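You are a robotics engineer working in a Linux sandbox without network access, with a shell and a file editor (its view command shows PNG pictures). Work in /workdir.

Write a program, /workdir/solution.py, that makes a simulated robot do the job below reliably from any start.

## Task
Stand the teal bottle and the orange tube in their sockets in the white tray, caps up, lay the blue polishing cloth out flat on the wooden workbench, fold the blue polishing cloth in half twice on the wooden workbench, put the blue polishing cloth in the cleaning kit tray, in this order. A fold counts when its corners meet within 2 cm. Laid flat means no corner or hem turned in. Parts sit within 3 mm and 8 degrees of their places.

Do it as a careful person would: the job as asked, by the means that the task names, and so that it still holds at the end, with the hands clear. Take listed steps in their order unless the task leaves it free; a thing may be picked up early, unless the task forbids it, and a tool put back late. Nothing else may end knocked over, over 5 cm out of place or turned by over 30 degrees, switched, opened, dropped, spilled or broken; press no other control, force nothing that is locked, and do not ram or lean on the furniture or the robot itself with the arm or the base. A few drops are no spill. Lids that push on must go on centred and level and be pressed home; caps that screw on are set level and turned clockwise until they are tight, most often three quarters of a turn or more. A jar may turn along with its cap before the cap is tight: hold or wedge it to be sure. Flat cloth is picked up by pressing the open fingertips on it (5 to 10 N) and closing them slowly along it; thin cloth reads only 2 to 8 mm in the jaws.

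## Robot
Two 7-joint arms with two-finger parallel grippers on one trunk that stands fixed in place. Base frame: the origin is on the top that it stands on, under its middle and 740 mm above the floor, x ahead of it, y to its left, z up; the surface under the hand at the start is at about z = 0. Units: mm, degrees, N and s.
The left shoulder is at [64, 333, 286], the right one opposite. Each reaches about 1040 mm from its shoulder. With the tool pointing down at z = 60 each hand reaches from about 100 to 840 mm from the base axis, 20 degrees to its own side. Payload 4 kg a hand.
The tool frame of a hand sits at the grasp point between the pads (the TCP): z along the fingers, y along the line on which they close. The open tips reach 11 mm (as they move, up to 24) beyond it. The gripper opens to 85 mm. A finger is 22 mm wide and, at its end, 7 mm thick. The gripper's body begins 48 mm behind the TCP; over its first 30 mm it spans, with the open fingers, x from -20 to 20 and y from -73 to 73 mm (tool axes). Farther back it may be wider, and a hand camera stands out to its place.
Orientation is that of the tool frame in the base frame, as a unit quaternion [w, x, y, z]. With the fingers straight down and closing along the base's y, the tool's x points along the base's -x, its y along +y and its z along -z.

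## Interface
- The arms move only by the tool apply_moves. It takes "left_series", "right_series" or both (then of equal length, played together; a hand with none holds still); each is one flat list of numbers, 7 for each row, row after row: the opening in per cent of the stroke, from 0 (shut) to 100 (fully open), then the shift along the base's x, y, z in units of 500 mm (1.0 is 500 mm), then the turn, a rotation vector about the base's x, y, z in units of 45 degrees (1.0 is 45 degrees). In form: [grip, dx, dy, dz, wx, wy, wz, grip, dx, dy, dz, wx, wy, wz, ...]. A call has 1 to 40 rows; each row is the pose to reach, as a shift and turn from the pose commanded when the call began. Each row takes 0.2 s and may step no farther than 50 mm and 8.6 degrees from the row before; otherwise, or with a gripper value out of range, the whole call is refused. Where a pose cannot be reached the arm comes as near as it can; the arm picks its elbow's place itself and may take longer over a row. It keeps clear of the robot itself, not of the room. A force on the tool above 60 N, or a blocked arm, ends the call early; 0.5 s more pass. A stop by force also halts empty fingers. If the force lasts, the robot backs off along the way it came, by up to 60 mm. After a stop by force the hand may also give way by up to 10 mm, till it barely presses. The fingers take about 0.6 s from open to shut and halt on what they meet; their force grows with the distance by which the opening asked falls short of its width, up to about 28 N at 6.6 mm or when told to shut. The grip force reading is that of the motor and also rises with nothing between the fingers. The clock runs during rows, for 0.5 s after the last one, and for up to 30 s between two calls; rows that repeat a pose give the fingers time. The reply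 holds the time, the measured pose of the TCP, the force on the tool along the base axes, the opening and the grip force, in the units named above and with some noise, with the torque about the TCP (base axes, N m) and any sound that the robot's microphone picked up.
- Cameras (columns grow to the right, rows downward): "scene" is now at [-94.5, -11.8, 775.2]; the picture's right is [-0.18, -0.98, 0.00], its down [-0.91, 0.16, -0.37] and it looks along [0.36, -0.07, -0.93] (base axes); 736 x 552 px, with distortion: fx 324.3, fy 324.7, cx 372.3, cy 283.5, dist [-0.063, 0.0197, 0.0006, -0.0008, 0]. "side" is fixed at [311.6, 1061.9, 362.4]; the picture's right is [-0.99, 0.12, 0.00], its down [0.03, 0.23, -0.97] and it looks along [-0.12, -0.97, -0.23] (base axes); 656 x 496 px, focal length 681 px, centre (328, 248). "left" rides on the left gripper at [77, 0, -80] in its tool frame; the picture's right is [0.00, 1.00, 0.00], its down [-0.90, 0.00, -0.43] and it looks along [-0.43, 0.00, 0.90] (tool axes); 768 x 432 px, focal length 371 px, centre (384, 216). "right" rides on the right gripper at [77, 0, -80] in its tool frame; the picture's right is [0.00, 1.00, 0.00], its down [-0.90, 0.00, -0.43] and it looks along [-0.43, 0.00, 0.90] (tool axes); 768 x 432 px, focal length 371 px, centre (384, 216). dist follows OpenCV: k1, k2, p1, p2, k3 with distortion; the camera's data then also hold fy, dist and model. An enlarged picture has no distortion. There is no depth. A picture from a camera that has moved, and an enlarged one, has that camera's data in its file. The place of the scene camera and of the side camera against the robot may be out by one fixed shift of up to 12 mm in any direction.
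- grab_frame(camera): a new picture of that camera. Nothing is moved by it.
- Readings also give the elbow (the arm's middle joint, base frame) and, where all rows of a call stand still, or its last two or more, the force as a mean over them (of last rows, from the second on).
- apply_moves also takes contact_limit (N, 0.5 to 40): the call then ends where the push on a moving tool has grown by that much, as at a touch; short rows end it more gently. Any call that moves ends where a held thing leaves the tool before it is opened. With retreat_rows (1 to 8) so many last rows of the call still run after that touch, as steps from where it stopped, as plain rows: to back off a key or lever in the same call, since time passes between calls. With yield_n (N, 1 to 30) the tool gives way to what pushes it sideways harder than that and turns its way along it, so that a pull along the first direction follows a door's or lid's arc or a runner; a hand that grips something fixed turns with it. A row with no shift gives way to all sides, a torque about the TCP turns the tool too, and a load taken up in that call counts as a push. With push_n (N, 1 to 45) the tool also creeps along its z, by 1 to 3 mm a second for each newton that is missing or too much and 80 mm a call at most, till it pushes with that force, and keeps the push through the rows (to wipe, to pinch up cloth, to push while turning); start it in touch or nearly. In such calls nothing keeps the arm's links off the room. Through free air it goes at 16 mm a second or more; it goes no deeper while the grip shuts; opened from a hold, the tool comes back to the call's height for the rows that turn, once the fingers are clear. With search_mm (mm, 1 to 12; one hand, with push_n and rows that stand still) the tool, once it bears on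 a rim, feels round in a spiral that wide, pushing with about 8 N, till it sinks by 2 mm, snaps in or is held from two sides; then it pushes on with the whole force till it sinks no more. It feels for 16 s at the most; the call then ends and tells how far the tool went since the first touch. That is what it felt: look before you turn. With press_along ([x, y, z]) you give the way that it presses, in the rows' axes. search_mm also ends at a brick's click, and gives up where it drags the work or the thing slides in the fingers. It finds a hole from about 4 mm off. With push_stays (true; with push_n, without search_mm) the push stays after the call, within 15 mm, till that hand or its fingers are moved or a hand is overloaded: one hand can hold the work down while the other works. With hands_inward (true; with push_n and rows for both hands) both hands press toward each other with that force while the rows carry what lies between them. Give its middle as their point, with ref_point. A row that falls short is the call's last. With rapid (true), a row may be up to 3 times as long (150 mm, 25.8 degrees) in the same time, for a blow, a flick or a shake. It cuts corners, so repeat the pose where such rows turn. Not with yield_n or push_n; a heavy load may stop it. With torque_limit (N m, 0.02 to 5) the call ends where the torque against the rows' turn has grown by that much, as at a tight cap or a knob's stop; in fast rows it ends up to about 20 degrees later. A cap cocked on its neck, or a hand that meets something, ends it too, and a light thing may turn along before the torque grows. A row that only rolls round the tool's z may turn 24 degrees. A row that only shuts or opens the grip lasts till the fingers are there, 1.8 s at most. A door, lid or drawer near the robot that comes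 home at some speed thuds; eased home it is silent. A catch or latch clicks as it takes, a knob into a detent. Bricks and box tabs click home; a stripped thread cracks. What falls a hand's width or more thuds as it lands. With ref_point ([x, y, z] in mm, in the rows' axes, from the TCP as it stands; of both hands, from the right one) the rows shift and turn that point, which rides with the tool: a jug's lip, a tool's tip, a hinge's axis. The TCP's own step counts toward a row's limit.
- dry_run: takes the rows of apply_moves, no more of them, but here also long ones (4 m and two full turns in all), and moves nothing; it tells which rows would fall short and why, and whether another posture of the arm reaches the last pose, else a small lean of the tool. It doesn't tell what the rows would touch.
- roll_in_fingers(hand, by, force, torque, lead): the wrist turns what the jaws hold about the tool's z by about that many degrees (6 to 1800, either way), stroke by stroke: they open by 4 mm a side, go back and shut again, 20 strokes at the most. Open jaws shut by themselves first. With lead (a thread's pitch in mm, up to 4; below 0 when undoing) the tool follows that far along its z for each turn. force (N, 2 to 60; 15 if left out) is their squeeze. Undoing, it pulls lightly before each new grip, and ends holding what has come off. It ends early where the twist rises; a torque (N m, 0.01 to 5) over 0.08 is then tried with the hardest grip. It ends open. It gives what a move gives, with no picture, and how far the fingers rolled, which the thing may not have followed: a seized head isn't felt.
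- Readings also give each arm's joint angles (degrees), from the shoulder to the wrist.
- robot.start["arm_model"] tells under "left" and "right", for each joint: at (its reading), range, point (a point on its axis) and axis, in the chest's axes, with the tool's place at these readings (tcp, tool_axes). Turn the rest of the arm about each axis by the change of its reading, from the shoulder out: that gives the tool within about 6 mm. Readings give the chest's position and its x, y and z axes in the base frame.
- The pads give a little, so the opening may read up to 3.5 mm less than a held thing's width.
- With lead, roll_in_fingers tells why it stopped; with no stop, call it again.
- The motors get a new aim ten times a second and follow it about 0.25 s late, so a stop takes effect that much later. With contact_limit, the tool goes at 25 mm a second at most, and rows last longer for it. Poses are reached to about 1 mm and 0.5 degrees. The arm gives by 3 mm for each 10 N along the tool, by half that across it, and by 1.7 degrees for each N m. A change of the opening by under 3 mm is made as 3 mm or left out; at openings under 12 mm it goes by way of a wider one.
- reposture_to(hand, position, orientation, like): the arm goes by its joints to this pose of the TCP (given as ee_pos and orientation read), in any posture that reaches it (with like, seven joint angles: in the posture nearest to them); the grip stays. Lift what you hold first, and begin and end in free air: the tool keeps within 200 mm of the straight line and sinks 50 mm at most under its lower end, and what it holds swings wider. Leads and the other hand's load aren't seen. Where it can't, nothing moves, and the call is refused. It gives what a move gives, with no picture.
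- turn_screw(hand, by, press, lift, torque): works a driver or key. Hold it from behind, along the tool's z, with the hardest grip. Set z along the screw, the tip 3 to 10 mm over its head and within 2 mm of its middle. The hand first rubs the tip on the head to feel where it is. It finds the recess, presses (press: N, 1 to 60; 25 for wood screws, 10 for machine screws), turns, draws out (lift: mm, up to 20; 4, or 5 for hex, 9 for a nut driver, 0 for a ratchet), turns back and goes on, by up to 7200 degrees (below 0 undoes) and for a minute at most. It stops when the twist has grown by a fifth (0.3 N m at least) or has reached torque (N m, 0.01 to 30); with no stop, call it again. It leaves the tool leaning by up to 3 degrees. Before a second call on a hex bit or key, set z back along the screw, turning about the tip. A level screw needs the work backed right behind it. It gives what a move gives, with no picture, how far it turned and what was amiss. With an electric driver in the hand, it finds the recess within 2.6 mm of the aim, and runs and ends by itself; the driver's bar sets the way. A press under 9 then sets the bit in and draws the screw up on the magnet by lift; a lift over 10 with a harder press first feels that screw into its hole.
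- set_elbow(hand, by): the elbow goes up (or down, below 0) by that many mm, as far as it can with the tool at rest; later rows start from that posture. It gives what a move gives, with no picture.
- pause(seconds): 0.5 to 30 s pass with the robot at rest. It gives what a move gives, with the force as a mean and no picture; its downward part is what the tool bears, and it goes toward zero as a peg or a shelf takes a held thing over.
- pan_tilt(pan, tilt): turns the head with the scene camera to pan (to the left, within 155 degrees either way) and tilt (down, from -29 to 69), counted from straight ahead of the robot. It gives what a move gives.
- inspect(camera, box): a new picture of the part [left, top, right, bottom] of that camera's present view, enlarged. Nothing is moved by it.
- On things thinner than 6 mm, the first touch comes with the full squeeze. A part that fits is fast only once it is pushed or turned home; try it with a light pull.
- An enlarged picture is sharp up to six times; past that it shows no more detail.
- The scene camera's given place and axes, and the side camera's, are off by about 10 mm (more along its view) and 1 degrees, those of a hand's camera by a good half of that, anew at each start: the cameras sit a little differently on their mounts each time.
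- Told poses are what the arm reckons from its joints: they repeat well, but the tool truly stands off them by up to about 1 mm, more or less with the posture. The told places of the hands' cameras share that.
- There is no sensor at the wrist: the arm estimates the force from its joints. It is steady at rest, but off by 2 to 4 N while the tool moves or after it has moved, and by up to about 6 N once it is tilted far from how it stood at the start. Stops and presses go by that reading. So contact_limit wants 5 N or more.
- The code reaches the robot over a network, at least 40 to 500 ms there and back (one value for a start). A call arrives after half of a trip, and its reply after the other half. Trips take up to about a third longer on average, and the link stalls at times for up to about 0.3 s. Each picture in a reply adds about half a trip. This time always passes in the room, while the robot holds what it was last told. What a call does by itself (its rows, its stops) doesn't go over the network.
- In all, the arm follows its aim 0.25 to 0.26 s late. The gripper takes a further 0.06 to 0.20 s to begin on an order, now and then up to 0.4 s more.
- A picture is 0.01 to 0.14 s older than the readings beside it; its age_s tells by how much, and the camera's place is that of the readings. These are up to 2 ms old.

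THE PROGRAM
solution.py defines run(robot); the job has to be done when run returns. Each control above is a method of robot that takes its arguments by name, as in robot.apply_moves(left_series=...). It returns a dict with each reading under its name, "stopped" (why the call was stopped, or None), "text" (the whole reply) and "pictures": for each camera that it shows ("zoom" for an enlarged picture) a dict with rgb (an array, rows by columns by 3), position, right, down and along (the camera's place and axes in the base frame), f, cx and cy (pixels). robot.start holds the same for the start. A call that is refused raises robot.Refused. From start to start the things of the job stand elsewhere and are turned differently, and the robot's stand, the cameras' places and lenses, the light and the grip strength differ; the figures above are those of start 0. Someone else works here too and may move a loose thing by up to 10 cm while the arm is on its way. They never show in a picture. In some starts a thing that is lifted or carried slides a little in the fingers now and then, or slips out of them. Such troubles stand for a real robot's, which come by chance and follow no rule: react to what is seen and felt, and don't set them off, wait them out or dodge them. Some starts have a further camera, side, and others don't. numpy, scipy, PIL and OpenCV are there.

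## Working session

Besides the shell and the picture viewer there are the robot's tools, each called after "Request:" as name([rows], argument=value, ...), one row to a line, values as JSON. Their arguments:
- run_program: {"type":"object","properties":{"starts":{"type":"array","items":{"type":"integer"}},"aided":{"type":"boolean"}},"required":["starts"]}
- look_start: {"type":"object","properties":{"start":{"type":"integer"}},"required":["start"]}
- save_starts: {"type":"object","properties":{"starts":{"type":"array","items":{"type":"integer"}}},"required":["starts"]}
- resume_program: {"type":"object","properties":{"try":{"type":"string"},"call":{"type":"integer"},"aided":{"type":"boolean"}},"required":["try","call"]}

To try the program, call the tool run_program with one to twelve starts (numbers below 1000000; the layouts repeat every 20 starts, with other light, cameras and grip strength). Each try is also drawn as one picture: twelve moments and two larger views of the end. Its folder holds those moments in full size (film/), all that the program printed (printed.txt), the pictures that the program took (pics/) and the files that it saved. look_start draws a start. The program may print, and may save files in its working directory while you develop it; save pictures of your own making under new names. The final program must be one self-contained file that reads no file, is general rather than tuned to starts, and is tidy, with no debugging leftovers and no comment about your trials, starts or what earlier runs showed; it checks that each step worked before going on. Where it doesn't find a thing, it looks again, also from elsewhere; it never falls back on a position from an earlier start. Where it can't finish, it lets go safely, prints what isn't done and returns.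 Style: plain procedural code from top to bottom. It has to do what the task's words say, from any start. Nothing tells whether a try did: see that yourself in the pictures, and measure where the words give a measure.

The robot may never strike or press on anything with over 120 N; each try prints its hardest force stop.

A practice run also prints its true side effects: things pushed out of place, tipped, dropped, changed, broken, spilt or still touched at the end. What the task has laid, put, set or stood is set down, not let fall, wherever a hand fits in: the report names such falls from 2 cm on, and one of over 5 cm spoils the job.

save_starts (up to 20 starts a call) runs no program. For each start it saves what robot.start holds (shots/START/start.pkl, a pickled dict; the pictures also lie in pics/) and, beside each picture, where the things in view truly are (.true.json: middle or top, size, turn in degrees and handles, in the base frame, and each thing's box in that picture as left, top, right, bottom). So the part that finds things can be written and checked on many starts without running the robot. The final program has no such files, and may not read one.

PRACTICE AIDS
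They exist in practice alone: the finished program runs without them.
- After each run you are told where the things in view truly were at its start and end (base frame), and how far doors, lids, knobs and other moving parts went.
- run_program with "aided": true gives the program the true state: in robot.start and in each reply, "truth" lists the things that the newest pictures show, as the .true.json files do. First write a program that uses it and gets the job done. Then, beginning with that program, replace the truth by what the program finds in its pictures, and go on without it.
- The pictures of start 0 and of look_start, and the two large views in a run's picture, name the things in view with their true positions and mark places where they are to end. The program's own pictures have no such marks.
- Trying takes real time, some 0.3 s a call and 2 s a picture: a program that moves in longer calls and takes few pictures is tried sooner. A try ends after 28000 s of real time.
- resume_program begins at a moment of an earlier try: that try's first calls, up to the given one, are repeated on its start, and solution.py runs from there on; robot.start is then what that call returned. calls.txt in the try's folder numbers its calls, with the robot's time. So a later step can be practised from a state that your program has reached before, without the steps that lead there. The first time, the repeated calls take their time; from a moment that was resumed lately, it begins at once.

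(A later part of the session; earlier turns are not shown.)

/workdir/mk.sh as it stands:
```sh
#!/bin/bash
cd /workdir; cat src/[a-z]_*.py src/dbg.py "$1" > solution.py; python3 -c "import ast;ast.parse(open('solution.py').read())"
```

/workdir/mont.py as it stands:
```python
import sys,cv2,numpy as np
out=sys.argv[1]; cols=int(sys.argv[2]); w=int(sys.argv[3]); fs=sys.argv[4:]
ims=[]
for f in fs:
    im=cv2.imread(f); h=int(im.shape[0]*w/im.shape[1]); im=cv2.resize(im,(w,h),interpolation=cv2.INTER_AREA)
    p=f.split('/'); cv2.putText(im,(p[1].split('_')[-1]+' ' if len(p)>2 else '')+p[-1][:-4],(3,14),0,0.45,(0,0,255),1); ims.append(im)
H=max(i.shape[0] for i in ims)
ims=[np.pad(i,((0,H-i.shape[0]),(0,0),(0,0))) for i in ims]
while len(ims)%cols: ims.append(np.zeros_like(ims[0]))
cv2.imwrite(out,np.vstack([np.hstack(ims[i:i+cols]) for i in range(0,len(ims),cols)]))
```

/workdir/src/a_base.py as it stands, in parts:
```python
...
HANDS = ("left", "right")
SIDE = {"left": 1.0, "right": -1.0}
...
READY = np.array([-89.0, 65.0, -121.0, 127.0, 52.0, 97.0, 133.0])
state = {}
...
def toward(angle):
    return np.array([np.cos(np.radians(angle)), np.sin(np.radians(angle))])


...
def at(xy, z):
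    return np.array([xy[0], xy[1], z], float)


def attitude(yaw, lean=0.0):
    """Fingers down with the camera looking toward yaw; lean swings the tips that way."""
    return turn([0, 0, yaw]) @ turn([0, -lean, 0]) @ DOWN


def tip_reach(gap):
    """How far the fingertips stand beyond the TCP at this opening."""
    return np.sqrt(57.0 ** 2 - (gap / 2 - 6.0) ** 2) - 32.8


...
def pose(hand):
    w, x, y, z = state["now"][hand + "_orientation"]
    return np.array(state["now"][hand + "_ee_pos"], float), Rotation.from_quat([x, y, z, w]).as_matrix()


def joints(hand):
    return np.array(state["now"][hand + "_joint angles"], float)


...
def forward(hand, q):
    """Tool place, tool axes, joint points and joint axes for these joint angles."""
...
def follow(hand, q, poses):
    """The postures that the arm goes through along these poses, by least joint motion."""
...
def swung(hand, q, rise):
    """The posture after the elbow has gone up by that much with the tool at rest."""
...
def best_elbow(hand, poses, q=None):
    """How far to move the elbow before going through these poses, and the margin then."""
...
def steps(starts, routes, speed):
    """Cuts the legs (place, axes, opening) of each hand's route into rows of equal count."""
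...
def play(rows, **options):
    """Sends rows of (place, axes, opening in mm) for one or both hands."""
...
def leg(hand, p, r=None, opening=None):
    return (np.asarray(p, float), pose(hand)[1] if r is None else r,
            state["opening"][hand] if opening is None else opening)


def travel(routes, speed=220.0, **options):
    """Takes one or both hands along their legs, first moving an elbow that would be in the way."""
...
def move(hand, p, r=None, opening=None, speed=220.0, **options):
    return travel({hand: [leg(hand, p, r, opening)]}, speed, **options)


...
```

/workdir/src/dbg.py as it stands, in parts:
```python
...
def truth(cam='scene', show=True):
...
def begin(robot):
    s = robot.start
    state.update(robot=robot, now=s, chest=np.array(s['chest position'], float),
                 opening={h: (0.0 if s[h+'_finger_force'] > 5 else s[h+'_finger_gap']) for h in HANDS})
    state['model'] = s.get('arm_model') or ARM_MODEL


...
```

Request:
run_program(starts=[0], aided=true)

```text
start 0: the program ran to its end; ended at 56 s after 25 calls; force stops 0; side effects: kit cloth is still touched; picture: runs/005_start0/film.png
truly, at the start (base frame, mm): teal mist bottle middle [478.0, -210.0, 16.0], turned -84.0 degrees; orange swab tube middle [330.0, -205.0, 9.0], turned 0.0 degrees; blue polishing cloth middle [364.0, 90.0, 16.0], its own corners [[296.0, 162.0, 13.0], [351.0, 89.0, 1.0], [385.0, -76.0, 1.0], [431.0, 176.0, 1.0]], 36% lying open; wooden workbench top [339.0, -135.0, 0.0], turned 90.0 degrees; cleaning kit tray top [340.0, -353.0, 4.0], turned 90.0 degrees; cleaning kit tray middle [340.0, -385.0, 15.0], turned -90.0 degrees
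truly, at the end (base frame, mm): teal mist bottle middle [478.0, -210.0, 16.0], turned -84.0 degrees; orange swab tube middle [330.0, -205.0, 9.0], turned 0.0 degrees; blue polishing cloth middle [399.0, -1.0, 65.0], its own corners [[308.0, 140.0, 1.0], [339.0, -19.0, 4.0], [414.0, -62.0, 207.0], [533.0, -37.0, 1.0]], 30% lying open; wooden workbench top [339.0, -135.0, 0.0], turned 90.0 degrees; cleaning kit tray top [340.0, -353.0, 4.0], turned 90.0 degrees; cleaning kit tray middle [340.0, -385.0, 15.0], turned -90.0 degrees
  t3 l p[230 520 200] g85.3 F[-1  0  1] el706 r p[ 229 -521  200] g85.3 F[1 2 1] el705 
  t9 l p[144 460 159] g85.3 F[0 1 2] el644 
  t14 l p[260 480 202] g85.3 F[ 0 -2  1] el466 
  t18 r p[ 166 -430  158] g85.3 F[0 1 1] el642 
  t22 r p[ 260 -480  202] g85.3 F[-1  3  0] el468 
TRUTH {'centre': [364, 90, 16], 'top_z': 52.0, 'own_corners': [[296, 162, 13], [351, 89, 1], [385, -76, 1], [431, 176, 1]], 'lies_open': 0.36}
  elbow right -50 10
  t28 r p[384 -48  30] g36.4 F[0 2 1] el435 
  t34 r p[384 -48  25] g1.7 F[0 2 7] el433 

right_joint angles: [0.0, 70.3, -75.3, 108.1, 74.8, 70.2, 79.0]
right_elbow: [454.0, -340.0, 433.0]
right joints allow a turn about the tool's z of: [360.0, -100.0]
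chest position: [0.0, 0.0, 285.9]
chest axes: [[1.0, 0.0, 0.0001], [0.0, 1.0, 0.0], [-0.0001, 0.0, 1.0]]
head pan, tilt: [-10.1, 68.3]
TRUTH {'centre': [365, 87, 16], 'top_z': 51.0, 'own_corners': [[296, 161, 13], [351, 88, 1], [387, -55, 0], [440, 174, 1]], 'lies_open': 0.36}
  elbow left -50 9
  t39 l p[411 157  30] g35.7 F[0 0 1] el465 
  t43 l p[411 157  25] g0.0 F[ 0 -1  7] el463 

TRUTH {'centre': [363, 88, 16], 'top_z': 51.0, 'own_corners': [[296, 161, 13], [351, 88, 1], [387, -55, 0], [433, 181, 1]], 'lies_open': 0.34}
TRUTH {'centre': [363, 88, 16], 'top_z': 51.0, 'own_corners': [[296, 161, 13], [351, 88, 1], [387, -55, 0], [433, 181, 1]], 'lies_open': 0.34}
  t46 l p[412 157 120] g0.0 F[ 0 -1  0] el517 r p[384 -49 118] g1.7 F[0 2 1] el488 
TRUTH {'centre': [368, 72, 26], 'top_z': 104.0, 'own_corners': [[297, 158, 12], [343, 79, 2], [386, -50, 90], [473, 141, 1]], 'lies_open': 0.32}
TRUTH {'centre': [368, 72, 26], 'top_z': 104.0, 'own_corners': [[297, 158, 12], [343, 79, 2], [386, -50, 90], [473, 141, 1]], 'lies_open': 0.32}
  elbow left -100 11
  elbow right -100 11
  t53 l p[400 170 230] g0.0 F[ 1 -3 -1] el512 r p[400 -60 230] g1.7 F[-1  2  0] el526 
TRUTH {'centre': [399, -1, 65], 'top_z': 224.0, 'own_corners': [[308, 140, 1], [339, -19, 4], [414, -62, 207], [533, -37, 1]], 'lies_open': 0.3}
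TRUTH {'centre': [399, -1, 65], 'top_z': 224.0, 'own_corners': [[308, 140, 1], [339, -19, 4], [414, -62, 207], [533, -37, 1]], 'lies_open': 0.3}
TRUTH {'centre': [399, -1, 65], 'top_z': 224.0, 'own_corners': [[308, 140, 1], [339, -19, 4], [414, -62, 207], [533, -37, 1]], 'lies_open': 0.3}
TRUTH {'centre': [399, -1, 65], 'top_z': 224.0, 'own_corners': [[308, 140, 1], [339, -19, 4], [414, -62, 207], [533, -37, 1]], 'lies_open': 0.3}
```

```bash
cd /workdir; R=$(ls -d runs/* | tail -1); cat $R/printed.txt; python3 mont.py v/a.png 3 600 $(ls $R/pics/*.png | grep -v 000_ | tail -9)
```

```text
  t3 l p[230 520 200] g85.3 F[-1  0  1] el706 r p[ 229 -521  200] g85.3 F[1 2 1] el705 
  t9 l p[144 460 159] g85.3 F[0 1 2] el644 
  t14 l p[260 480 202] g85.3 F[ 0 -2  1] el466 
  t18 r p[ 166 -430  158] g85.3 F[0 1 1] el642 
  t22 r p[ 260 -480  202] g85.3 F[-1  3  0] el468 
TRUTH {'centre': [364, 90, 16], 'top_z': 52.0, 'own_corners': [[296, 162, 13], [351, 89, 1], [385, -76, 1], [431, 176, 1]], 'lies_open': 0.36}
  elbow right -50 10
  t28 r p[384 -48  30] g36.4 F[0 2 1] el435 
  t34 r p[384 -48  25] g1.7 F[0 2 7] el433 

right_joint angles: [0.0, 70.3, -75.3, 108.1, 74.8, 70.2, 79.0]
right_elbow: [454.0, -340.0, 433.0]
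right joints allow a turn about the tool's z of: [360.0, -100.0]
chest position: [0.0, 0.0, 285.9]
chest axes: [[1.0, 0.0, 0.0001], [0.0, 1.0, 0.0], [-0.0001, 0.0, 1.0]]
head pan, tilt: [-10.1, 68.3]
TRUTH {'centre': [365, 87, 16], 'top_z': 51.0, 'own_corners': [[296, 161, 13], [351, 88, 1], [387, -55, 0], [440, 174, 1]], 'lies_open': 0.36}
  elbow left -50 9
  t39 l p[411 157  30] g35.7 F[0 0 1] el465 
  t43 l p[411 157  25] g0.0 F[ 0 -1  7] el463 

TRUTH {'centre': [363, 88, 16], 'top_z': 51.0, 'own_corners': [[296, 161, 13], [351, 88, 1], [387, -55, 0], [433, 181, 1]], 'lies_open': 0.34}
TRUTH {'centre': [363, 88, 16], 'top_z': 51.0, 'own_corners': [[296, 161, 13], [351, 88, 1], [387, -55, 0], [433, 181, 1]], 'lies_open': 0.34}
  t46 l p[412 157 120] g0.0 F[ 0 -1  0] el517 r p[384 -49 118] g1.7 F[0 2 1] el488 
TRUTH {'centre': [368, 72, 26], 'top_z': 104.0, 'own_corners': [[297, 158, 12], [343, 79, 2], [386, -50, 90], [473, 141, 1]], 'lies_open': 0.32}
TRUTH {'centre': [368, 72, 26], 'top_z': 104.0, 'own_corners': [[297, 158, 12], [343, 79, 2], [386, -50, 90], [473, 141, 1]], 'lies_open': 0.32}
  elbow left -100 11
  elbow right -100 11
  t53 l p[400 170 230] g0.0 F[ 1 -3 -1] el512 r p[400 -60 230] g1.7 F[-1  2  0] el526 
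TRUTH {'centre': [399, -1, 65], 'top_z': 224.0, 'own_corners': [[308, 140, 1], [339, -19, 4], [414, -62, 207], [533, -37, 1]], 'lies_open': 0.3}
TRUTH {'centre': [399, -1, 65], 'top_z': 224.0, 'own_corners': [[308, 140, 1], [339, -19, 4], [414, -62, 207], [533, -37, 1]], 'lies_open': 0.3}
TRUTH {'centre': [399, -1, 65], 'top_z': 224.0, 'own_corners': [[308, 140, 1], [339, -19, 4], [414, -62, 207], [533, -37, 1]], 'lies_open': 0.3}
TRUTH {'centre': [399, -1, 65], 'top_z': 224.0, 'own_corners': [[308, 140, 1], [339, -19, 4], [414, -62, 207], [533, -37, 1]], 'lies_open': 0.3}
```

View /workdir/v/a.png

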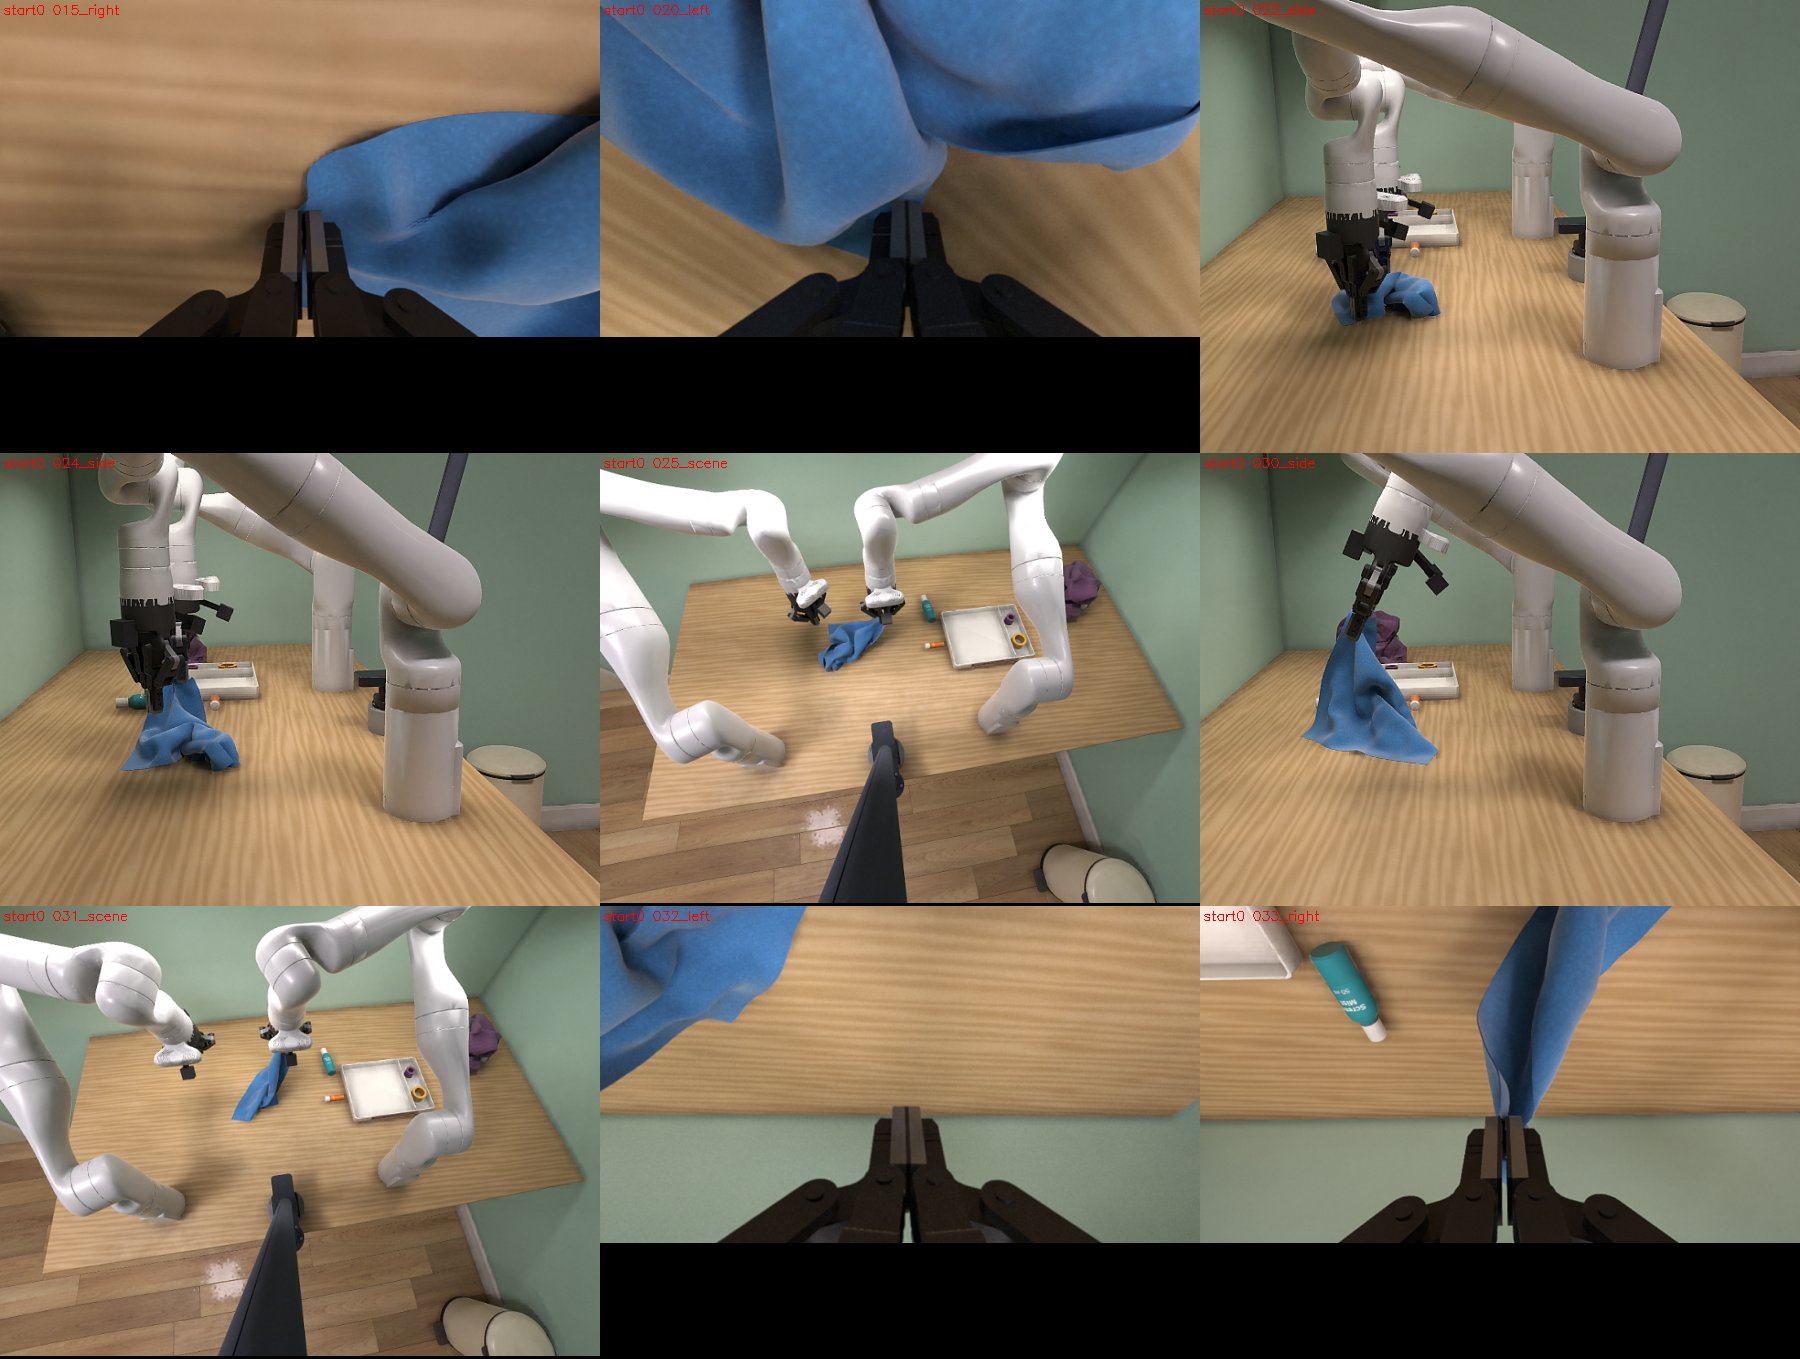

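```bash
cd /workdir; cat > t/c1.py <<'E'


def pinch(hand, xy, yaw, width=36.0, push=6.0, lean=0.0):
    r = attitude(yaw, lean)
    travel({hand: [leg(hand, at(xy, 110), r, width), leg(hand, at(xy, tip_reach(width) + 8), r, width)]})
    p, r = pose(hand)
    rows = [(p, r, width)] * 7 + [(p, r, w) for w in np.linspace(width, 0, 8)] + [(p, r, 0)] * 2
    play({hand: rows}, push_n=push)


def run(robot):
    begin(robot)
    cr = np.array([385., -76]); cl = np.array([431., 176])
    pinch('right', cr + 28 * toward(92), 2)
    cl = np.array(truth()['blue polishing cloth']['own_corners'][3][:2])
    pinch('left', cl + 28 * toward(-138), -48)
    truth('left')
    travel({'left': [leg('left', [412, 157, 120])], 'right': [leg('right', [384, -48, 120])]}, speed=120)
    truth('side')
    for hw in (115, 125):
        travel({'left': [leg('left', [400, 50+hw, 300], attitude(0, 45))], 'right': [leg('right', [400, 50-hw, 300], attitude(0, 45))]}, speed=120)
        truth(); 
    truth('side')
    travel({'left': [leg('left', [250, 50+hw, 310], attitude(0, 45)), leg('left', [550, 50+hw, 60], attitude(0, 20))], 'right': [leg('right', [250, 50-hw, 310], attitude(0, 45)), leg('right', [550, 50-hw, 60], attitude(0, 20))]}, speed=120)
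    truth(); truth('side')
E
./mk.sh t/c1.py; cat runs/005_start0/calls.txt | head -8
cat > last.sh <<'E'
#!/bin/bash
# last.sh cols width n [pattern]
cd /workdir; R=$(ls -d runs/* | tail -1); python3 mont.py v/a.png $1 $2 $(ls $R/pics/*.png | grep -v 000_ | grep -E "${4:-.}" | tail -$3); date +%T
E
chmod +x last.sh
```

```text
1 3.3 s apply_moves
2 8.9 s reposture_to
3 14.4 s reposture_to
4 18.3 s reposture_to
5 22.2 s reposture_to
6 22.6 s grab_frame
7 24.3 s set_elbow
8 27.9 s apply_moves
```

Request:
resume_program(try="005_start0", call=5, aided=true)

```text
start 0: the program ran to its end; ended at 65 s after 22 calls; force stops 0; side effects: kit cloth is still touched; pressed on lower wall shelf with the arm or base; picture: runs/006_start0/film.png
truly, at the start (base frame, mm): teal mist bottle middle [478.0, -210.0, 16.0], turned -84.0 degrees; orange swab tube middle [330.0, -205.0, 9.0], turned 0.0 degrees; blue polishing cloth middle [364.0, 90.0, 16.0], its own corners [[296.0, 162.0, 13.0], [351.0, 89.0, 1.0], [385.0, -76.0, 1.0], [431.0, 176.0, 1.0]], 36% lying open; wooden workbench top [339.0, -135.0, 0.0], turned 90.0 degrees; cleaning kit tray top [340.0, -353.0, 4.0], turned 90.0 degrees; cleaning kit tray middle [340.0, -385.0, 15.0], turned -90.0 degrees
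truly, at the end (base frame, mm): teal mist bottle middle [478.0, -210.0, 16.0], turned -84.0 degrees; orange swab tube middle [330.0, -205.0, 9.0], turned 0.0 degrees; blue polishing cloth middle [353.0, 65.0, 175.0], its own corners [[346.0, 206.0, 43.0], [340.0, -48.0, 23.0], [345.0, -89.0, 283.0], [346.0, 185.0, 287.0]], 9% lying open; wooden workbench top [339.0, -135.0, 0.0], turned 90.0 degrees; cleaning kit tray top [340.0, -353.0, 4.0], turned 90.0 degrees; cleaning kit tray middle [340.0, -385.0, 15.0], turned -90.0 degrees
  elbow right -50 10
  t27 r p[384 -48  30] g36.4 F[0 2 0] el435 
  t32 r p[384 -48  25] g0.7 F[0 3 6] el433 
TRUTH {'centre': [363, 89, 16], 'top_z': 52.0, 'own_corners': [[296, 162, 13], [351, 89, 1], [384, -56, 0], [431, 176, 1]], 'lies_open': 0.36}
  t36 l p[410 157  31] g36.4 F[-1  2  0] el398 
  t41 l p[410 157  26] g2.0 F[-1  1  6] el396 
TRUTH {'centre': [364, 91, 16], 'top_z': 55.0, 'own_corners': [[296, 164, 13], [351, 89, 1], [384, -56, 0], [419, 165, 0]], 'lies_open': 0.34}
  t43 l p[412 157 118] g2.0 F[ 0 -2  2] el456 r p[383 -48 118] g0.7 F[-2  1 -1] el488 
TRUTH {'centre': [369, 86, 37], 'top_z': 109.0, 'own_corners': [[293, 155, 10], [349, 85, 2], [384, -68, 85], [421, 165, 89]], 'lies_open': 0.29}
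  elbow left -150 1
  elbow right -150 -2
  t51 l p[400 165 300] g2.0 F[ 1 -2  1] el602 r p[400 -65 300] g0.7 F[2 2 0] el611 
TRUTH {'centre': [421, 61, 170], 'top_z': 307.0, 'own_corners': [[398, 202, 39], [405, -58, 23], [418, -86, 279], [420, 177, 280]], 'lies_open': 0.12}
  elbow left 100 9
  elbow right 100 9
  t57 l p[400 172 301] g2.0 F[ 1 -6  1] el692 r p[399 -73 301] g0.7 F[ 0 10  0] el605 
TRUTH {'centre': [427, 61, 172], 'top_z': 302.0, 'own_corners': [[415, 199, 36], [414, -55, 22], [421, -91, 279], [421, 185, 281]], 'lies_open': 0.08}
TRUTH {'centre': [427, 60, 172], 'top_z': 302.0, 'own_corners': [[415, 197, 36], [415, -56, 23], [420, -92, 279], [420, 184, 281]], 'lies_open': 0.08}
  elbow left 0 -16
  elbow right -100 -9
  t64 l p[325 172 307] g2.0 F[ 1 -2  1] el686 r p[326 -69 302] g0.7 F[0 4 1] el597 stopped in row 5 (right hand): the arm was blocked (upper arm on something outside); the commanded pose is now the measured one the right upper arm leant on something, up to 82 N
TRUTH {'centre': [354, 65, 175], 'top_z': 309.0, 'own_corners': [[339, 204, 43], [343, -48, 22], [345, -89, 283], [346, 185, 287]], 'lies_open': 0.09}
TRUTH {'centre': [352, 65, 175], 'top_z': 309.0, 'own_corners': [[337, 204, 43], [337, -48, 23], [345, -89, 283], [346, 185, 287]], 'lies_open': 0.09}
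```

```bash
cd /workdir; ./last.sh 4 450 8
```

```text
00:52:46
```

View /workdir/v/a.png

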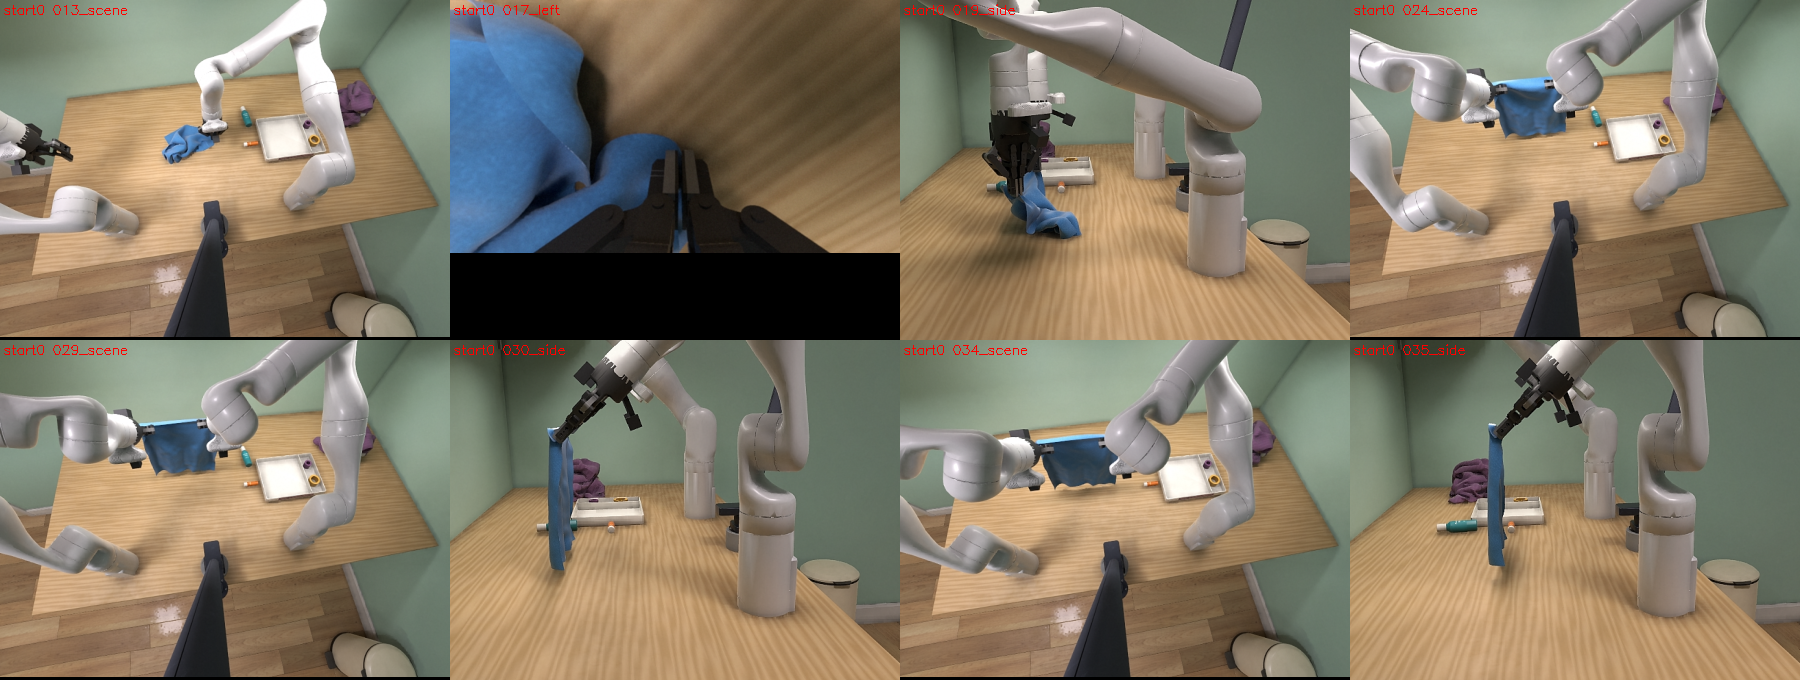

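```bash
cd /workdir
cat > t/sim.py <<'E'
import pickle,glob
for f in sorted(glob.glob('/workdir/src/[a-z]_*.py')): exec(open(f).read())
np.set_printoptions(suppress=True,precision=0,linewidth=200)
d=pickle.load(open('/workdir/shots/0/start.pkl','rb'))
state.update(now=dict(d),model=d['arm_model'],chest=np.array(d['chest position']),opening={h:85 for h in HANDS})
def setq(h,q):
    p,r,P,A=forward(h,q); x,y,z,w=Rotation.from_matrix(r).as_quat()
    state['now'][h+'_joint angles']=q; state['now'][h+'_ee_pos']=p; state['now'][h+'_orientation']=[w,x,y,z]
def sim(h,*legs):
    rows=steps({h:pose(h)},{h:[(np.array(p,float),r,0) for p,r in legs]},250)[h]; ps=[x[:2] for x in rows]
    rise,m=best_elbow(h,ps); q=swung(h,joints(h),rise) if rise else joints(h)
    Q=follow(h,q,ps); setq(h,Q[-1]); E=np.array([forward(h,q)[2][[3,5]] for q in Q])
    print(h,np.array(legs[-1][0]),'rise',rise,'margin %.0f'%m,'q',Q[-1],'el',E[-1,0],'max z',E[:,:,2].max(0))
    return m
E
cat > t/p1.py <<'E'
exec(open('/workdir/t/sim.py').read())
for h,c in (('left',(411,157)),('right',(384,-48))):
  for x,z,l in ((190,290,0),(210,280,-10),(250,280,-20),(500,290,35)):
    setq(h,READY); y=55+SIDE[h]*117
    sim(h,([*c,110],attitude(0)),([*c,25],attitude(0)))
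    sim(h,([400,y,120],attitude(0)),([330,y,220],attitude(0,l/2)))
    sim(h,([x,y,z],attitude(0,l)))
    if l<=0: sim(h,([x+220,y,z-220],attitude(0,0)),([560,y,35],attitude(0)))
    else: sim(h,([x-220,y,z-220],attitude(0,0)),([170,y,35],attitude(0)))
    print()
E
python3 t/p1.py
```

```text
left [411 157  25] rise 0 margin 5 q [-16.  66. -72. 116.  74.  65.  88.] el [424. 443. 464.] max z [535. 499.]
left [330. 172. 220.] rise -100 margin 6 q [ -23.   59. -110.  115.   53.   93.   81.] el [384. 481. 508.] max z [508. 530.]
left [190. 172. 290.] rise -50 margin -7 q [ -16.   50. -130.  120.   36.   96.   58.] el [361. 433. 562.] max z [562. 600.]
left [560. 172.  35.] rise 0 margin -3 q [-17.  88. -96.  88.  88.  96. 109.] el [458. 467. 305.] max z [534. 568.]

left [411 157  25] rise 0 margin 5 q [-16.  66. -72. 116.  74.  65.  88.] el [424. 443. 464.] max z [535. 499.]
left [330. 172. 220.] rise -50 margin 5 q [ -25.   55. -103.  112.   47.   88.   90.] el [361. 486. 535.] max z [535. 528.]
left [210. 172. 280.] rise 0 margin -7 q [ -28.   46. -117.  116.   30.   88.   82.] el [316. 482. 584.] max z [584. 585.]
left [560. 172.  35.] rise -50 margin 0 q [-18.  85. -92.  88.  85.  92. 110.] el [455. 468. 328.] max z [511. 555.]

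left [411 157  25] rise 0 margin 5 q [-16.  66. -72. 116.  74.  65.  88.] el [424. 443. 464.] max z [535. 499.]
left [330. 172. 220.] rise -50 margin 8 q [ -24.   57. -102.  108.   45.   90.   93.] el [372. 486. 522.] max z [522. 525.]
left [250. 172. 280.] rise 0 margin -4 q [ -25.   53. -109.  107.   29.   94.   90.] el [355. 485. 543.] max z [543. 571.]
left [560. 172.  35.] rise 0 margin 3 q [-17.  77. -80.  88.  76.  81. 112.] el [447. 462. 388.] max z [529. 544.]

left [411 157  25] rise 0 margin 5 q [-16.  66. -72. 116.  74.  65.  88.] el [424. 443. 464.] max z [535. 499.]
left [330. 172. 220.] rise -150 margin 9 q [ -17.   57. -117.  128.   64.   97.   62.] el [391. 446. 520.] max z [520. 515.]
left [500. 172. 290.] rise 0 margin 3 q [ -22.   60. -114.  115.   88.  102.   84.] el [391. 476. 501.] max z [515. 544.]
left [170. 172.  35.] rise 0 margin -9 q [ 10.  77. -95. 151.  79.  81.  19.] el [464. 273. 390.] max z [491. 527.]

right [384 -48  25] rise -50 margin 10 q [  0.  70. -74. 108.  74.  70.  77.] el [ 452. -337.  438.] max z [519. 502.]
right [330. -62. 220.] rise -50 margin 6 q [  -4.   57. -101.  104.   56.   91.   76.] el [ 409. -366.  518.] max z [518. 530.]
right [190. -62. 290.] rise -50 margin -7 q [   7.   51. -116.  108.   45.   97.   53.] el [ 383. -306.  555.] max z [555. 599.]
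right [560. -62.  35.] rise 0 margin -3 q [ -3.  86. -92.  78.  86.  93. 105.] el [ 478. -365.  324.] max z [529. 568.]

right [384 -48  25] rise -50 margin 10 q [  0.  70. -74. 108.  74.  70.  77.] el [ 452. -337.  438.] max z [519. 502.]
right [330. -62. 220.] rise 0 margin 3 q [ -6.  53. -93. 101.  48.  86.  85.] el [ 389. -374.  545.] max z [545. 528.]
right [210. -62. 280.] rise -50 margin -7 q [  -1.   53. -110.  105.   40.   92.   66.] el [ 391. -347.  545.] max z [545. 585.]
right [560. -62.  35.] rise 0 margin 0 q [ -3.  81. -84.  78.  80.  86. 106.] el [ 473. -364.  359.] max z [526. 555.]

right [384 -48  25] rise -50 margin 10 q [  0.  70. -74. 108.  74.  70.  77.] el [ 452. -337.  438.] max z [519. 502.]
right [330. -62. 220.] rise 0 margin 6 q [ -6.  55. -93.  98.  45.  88.  88.] el [ 400. -376.  530.] max z [530. 525.]
right [250. -62. 280.] rise 0 margin -4 q [ -5.  53. -99.  96.  32.  92.  84.] el [ 387. -374.  547.] max z [547. 571.]
right [560. -62.  35.] rise 0 margin 3 q [ -2.  75. -75.  78.  72.  79. 108.] el [ 464. -356.  400.] max z [534. 544.]

right [384 -48  25] rise -50 margin 10 q [  0.  70. -74. 108.  74.  70.  77.] el [ 452. -337.  438.] max z [519. 502.]
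right [330. -62. 220.] rise -100 margin 8 q [   3.   56. -105.  116.   69.   97.   58.] el [ 408. -326.  523.] max z [523. 515.]
right [500. -62. 290.] rise 0 margin 3 q [  -4.   56. -102.  104.   89.  100.   79.] el [ 404. -365.  527.] max z [527. 544.]
right [170. -62.  35.] rise 0 margin 7 q [ 20.  77. -90. 134.  80.  81.  27.] el [ 449. -202.  385.] max z [514. 527.]
```

```bash
cd /workdir; sed -n 5,16p runs/006_start0/calls.txt; cat > t/c2.py <<'E'


def both(x, hw, z, lean=0, opening=None, yc=50):
    return {h: leg(h, [x, yc + SIDE[h] * hw, z], attitude(0, lean), opening) for h in HANDS}


def path(*stops, **kw):
    return travel({h: [s[h] for s in stops] for h in HANDS}, **kw)


def run(robot):
    begin(robot)
    path(both(480, 112, 200, 20), both(570, 115, 290, 35), speed=150)
    truth('side')
    path(both(520, 115, 220, 25), both(340, 115, 60, 0), speed=120)
    truth('side')
    path(both(270, 115, 30, 0), speed=100)
    truth('side'); truth('left'); truth('right')
    path(both(270, 115, 28, 0, 40))
    truth('side')
    path(both(270, 115, 200, 0, 40))
    truth(); truth('left'); truth('right')
E
./mk.sh t/c2.py
```

```text
5 22.2 s reposture_to
6 23.8 s set_elbow
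7 27.2 s apply_moves
8 31.9 s apply_moves
9 32.4 s grab_frame
10 35.6 s apply_moves
11 40.9 s apply_moves
12 41.2 s grab_frame
13 43.3 s apply_moves
14 43.6 s grab_frame
15 45.9 s set_elbow
16 48.1 s set_elbow
```

Request:
resume_program(try="006_start0", call=13, aided=true)

```text
start 0: the program ran to its end; ended at 64 s after 16 calls; force stops 0; side effects: none; picture: runs/007_start0/film.png
truly, at the start (base frame, mm): teal mist bottle middle [478.0, -210.0, 16.0], turned -84.0 degrees; orange swab tube middle [330.0, -205.0, 9.0], turned 0.0 degrees; blue polishing cloth middle [364.0, 90.0, 16.0], its own corners [[296.0, 162.0, 13.0], [351.0, 89.0, 1.0], [385.0, -76.0, 1.0], [431.0, 176.0, 1.0]], 36% lying open; wooden workbench top [339.0, -135.0, 0.0], turned 90.0 degrees; cleaning kit tray top [340.0, -353.0, 4.0], turned 90.0 degrees; cleaning kit tray middle [340.0, -385.0, 15.0], turned -90.0 degrees
truly, at the end (base frame, mm): teal mist bottle middle [478.0, -210.0, 16.0], turned -84.0 degrees; orange swab tube middle [330.0, -205.0, 9.0], turned 0.0 degrees; blue polishing cloth middle [385.0, 63.0, 4.0], its own corners [[493.0, 234.0, 1.0], [543.0, -57.0, 1.0], [286.0, -90.0, 7.0], [279.0, 178.0, 24.0]], 83% lying open; wooden workbench top [339.0, -135.0, 0.0], turned 90.0 degrees; cleaning kit tray top [340.0, -353.0, 4.0], turned 90.0 degrees; cleaning kit tray middle [340.0, -385.0, 15.0], turned -90.0 degrees
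  elbow left -50 3
  elbow right -50 3
  t50 l p[570 165 291] g2.0 F[0 0 0] el534 r p[571 -65 289] g0.7 F[-2  2  1] el541 
TRUTH {'centre': [591, 61, 155], 'top_z': 291.0, 'own_corners': [[566, 204, 23], [570, -59, 8], [586, -86, 266], [587, 178, 268]], 'lies_open': 0.12}
  t54 l p[340 166  59] g2.0 F[2 2 1] el415 r p[339 -66  60] g0.7 F[1 2 2] el416 
TRUTH {'centre': [445, 62, 9], 'top_z': 50.0, 'own_corners': [[551, 234, 1], [546, -55, 1], [338, -83, 21], [341, 178, 32]], 'lies_open': 0.74}
  t56 l p[270 165  30] g2.0 F[-1  0  1] el407 r p[270 -65  30] g0.7 F[2 1 1] el407 
TRUTH {'centre': [386, 63, 4], 'top_z': 29.0, 'own_corners': [[493, 235, 1], [543, -57, 1], [274, -82, 11], [270, 177, 2]], 'lies_open': 0.82}
TRUTH {'centre': [386, 63, 4], 'top_z': 29.0, 'own_corners': [[493, 235, 1], [543, -57, 1], [274, -82, 12], [271, 177, 2]], 'lies_open': 0.82}
TRUTH {'centre': [386, 63, 4], 'top_z': 29.0, 'own_corners': [[493, 235, 1], [543, -57, 1], [274, -82, 11], [271, 177, 2]], 'lies_open': 0.82}
  t60 l p[270 165  28] g40.1 F[-1  0  0] el406 r p[270 -65  28] g40.1 F[0 1 1] el405 
TRUTH {'centre': [386, 63, 3], 'top_z': 32.0, 'own_corners': [[493, 235, 1], [543, -57, 1], [280, -89, 1], [295, 176, 8]], 'lies_open': 0.82}
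  t62 l p[270 165 200] g40.1 F[0 0 1] el515 r p[270 -66 200] g40.1 F[ 0  4 -1] el511 
TRUTH {'centre': [385, 63, 4], 'top_z': 41.0, 'own_corners': [[493, 234, 1], [543, -57, 1], [286, -90, 7], [279, 178, 24]], 'lies_open': 0.83}
TRUTH {'centre': [385, 63, 4], 'top_z': 41.0, 'own_corners': [[493, 234, 1], [543, -57, 1], [286, -90, 7], [279, 178, 24]], 'lies_open': 0.83}
TRUTH {'centre': [385, 63, 4], 'top_z': 41.0, 'own_corners': [[493, 234, 1], [543, -57, 1], [286, -90, 7], [279, 178, 24]], 'lies_open': 0.83}
```

```bash
cd /workdir; ./last.sh 3 560 9
```

```text
01:01:36
```

View /workdir/v/a.png

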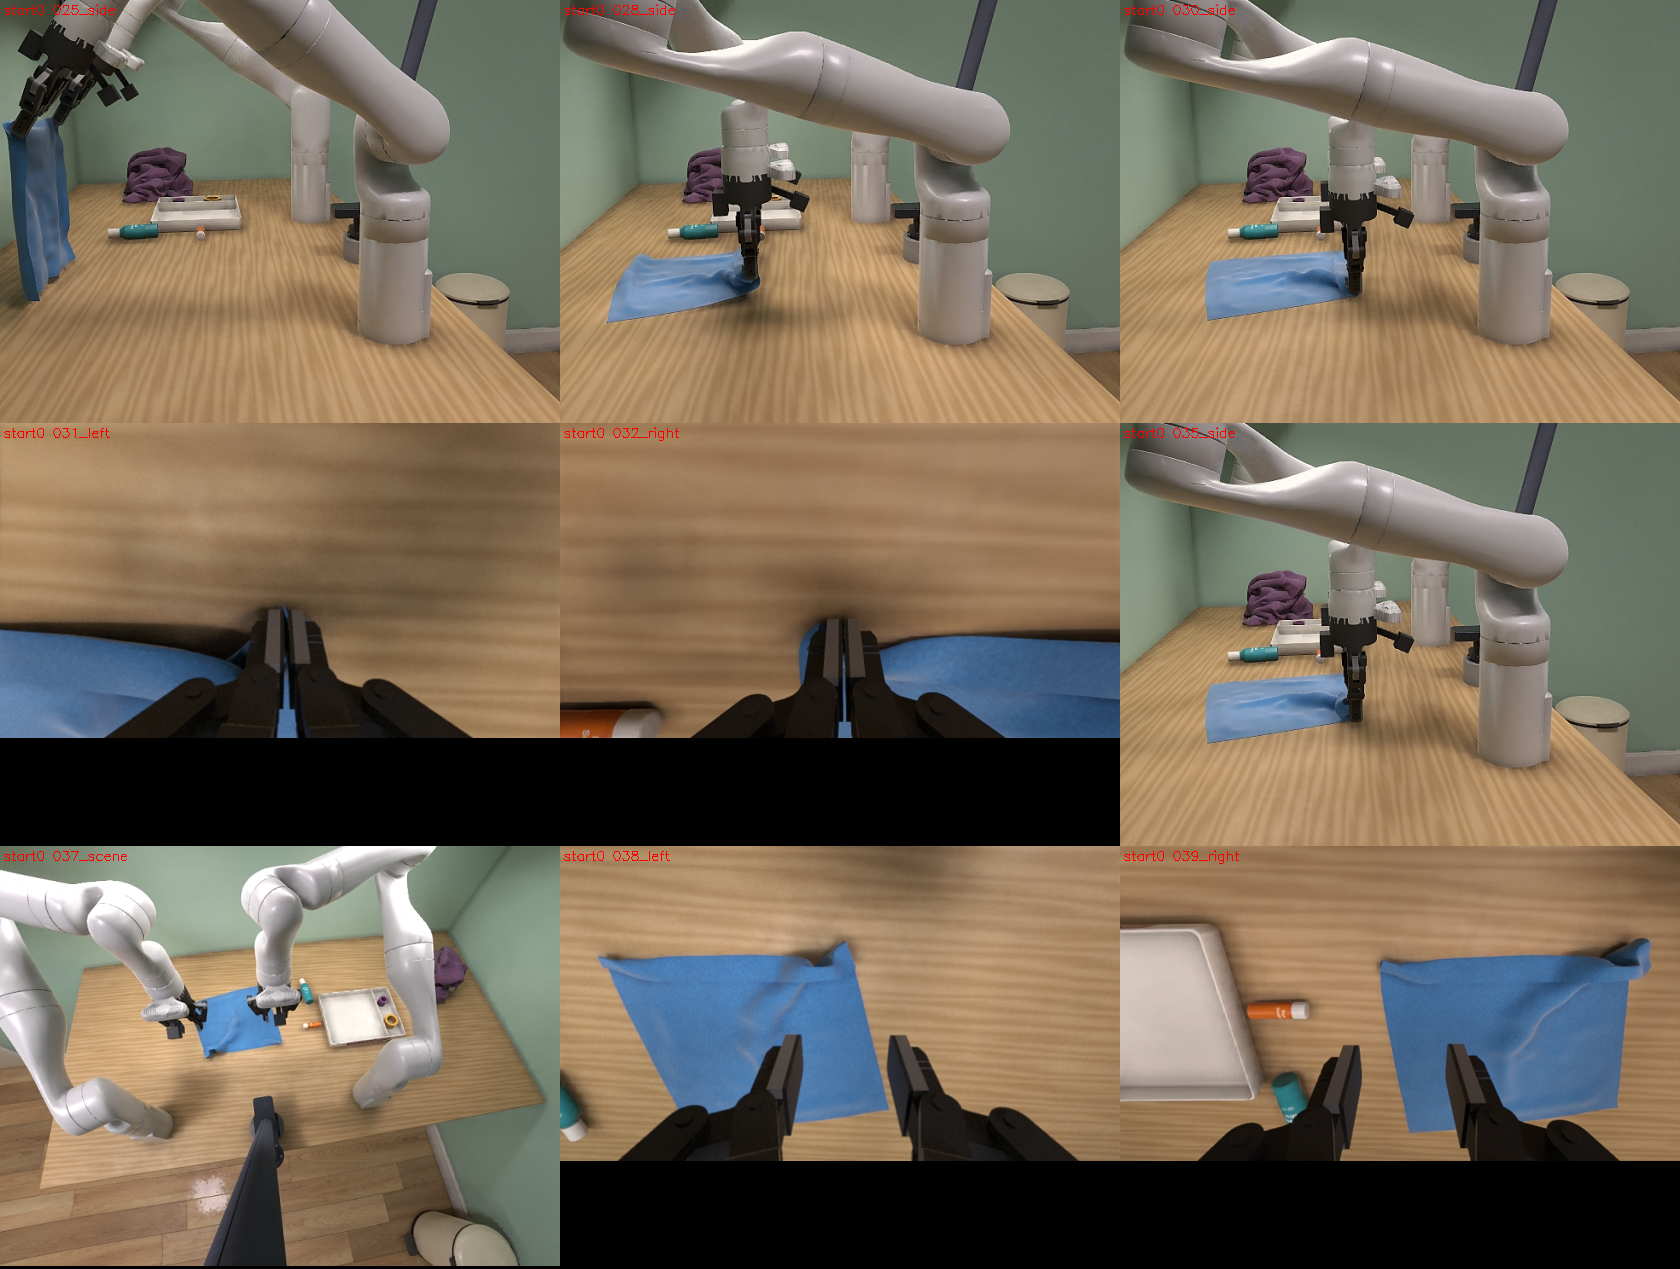

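```bash
cd /workdir
cat > t/c3.py <<'E'


def press(hand, xy, yaw, opening, push, **kw):
    r = attitude(yaw)
    travel({hand: [leg(hand, at(xy, max(70, pose(hand)[0][2] - 60)), r, opening), leg(hand, at(xy, tip_reach(opening) + 6), r, opening)]})
    p, r = pose(hand)
    play({hand: [(p, r, opening)] * 5}, push_n=push, **kw)


def wipe(hand, a, b, yaw, opening, push):
    press(hand, a, yaw, opening, push)
    p, r = pose(hand)
    play(steps({hand: (p, r)}, {hand: [leg(hand, at(b, p[2]))]}, 60), push_n=push)
    move(hand, at(b, 100))


def run(robot):
    begin(robot)
    press('right', (370, -20), 0, 0, 8, push_stays=True)
    wipe('left', (350, 130), (235, 215), 0, 0, 3)
    truth('left')
    move('right', [370, -20, 80])
    press('left', (360, 110), 0, 0, 8, push_stays=True)
    wipe('right', (340, -40), (245, -125), 0, 0, 3)
    truth('right')
    travel({h: [leg(h, at(pose(h)[0], 100)), leg(h, [350, 50 + SIDE[h] * 200, 230], attitude(0), 85)] for h in HANDS})
    truth(); truth('left'); truth('right')
E
./mk.sh t/c3.py
```

```text
(no output)
```

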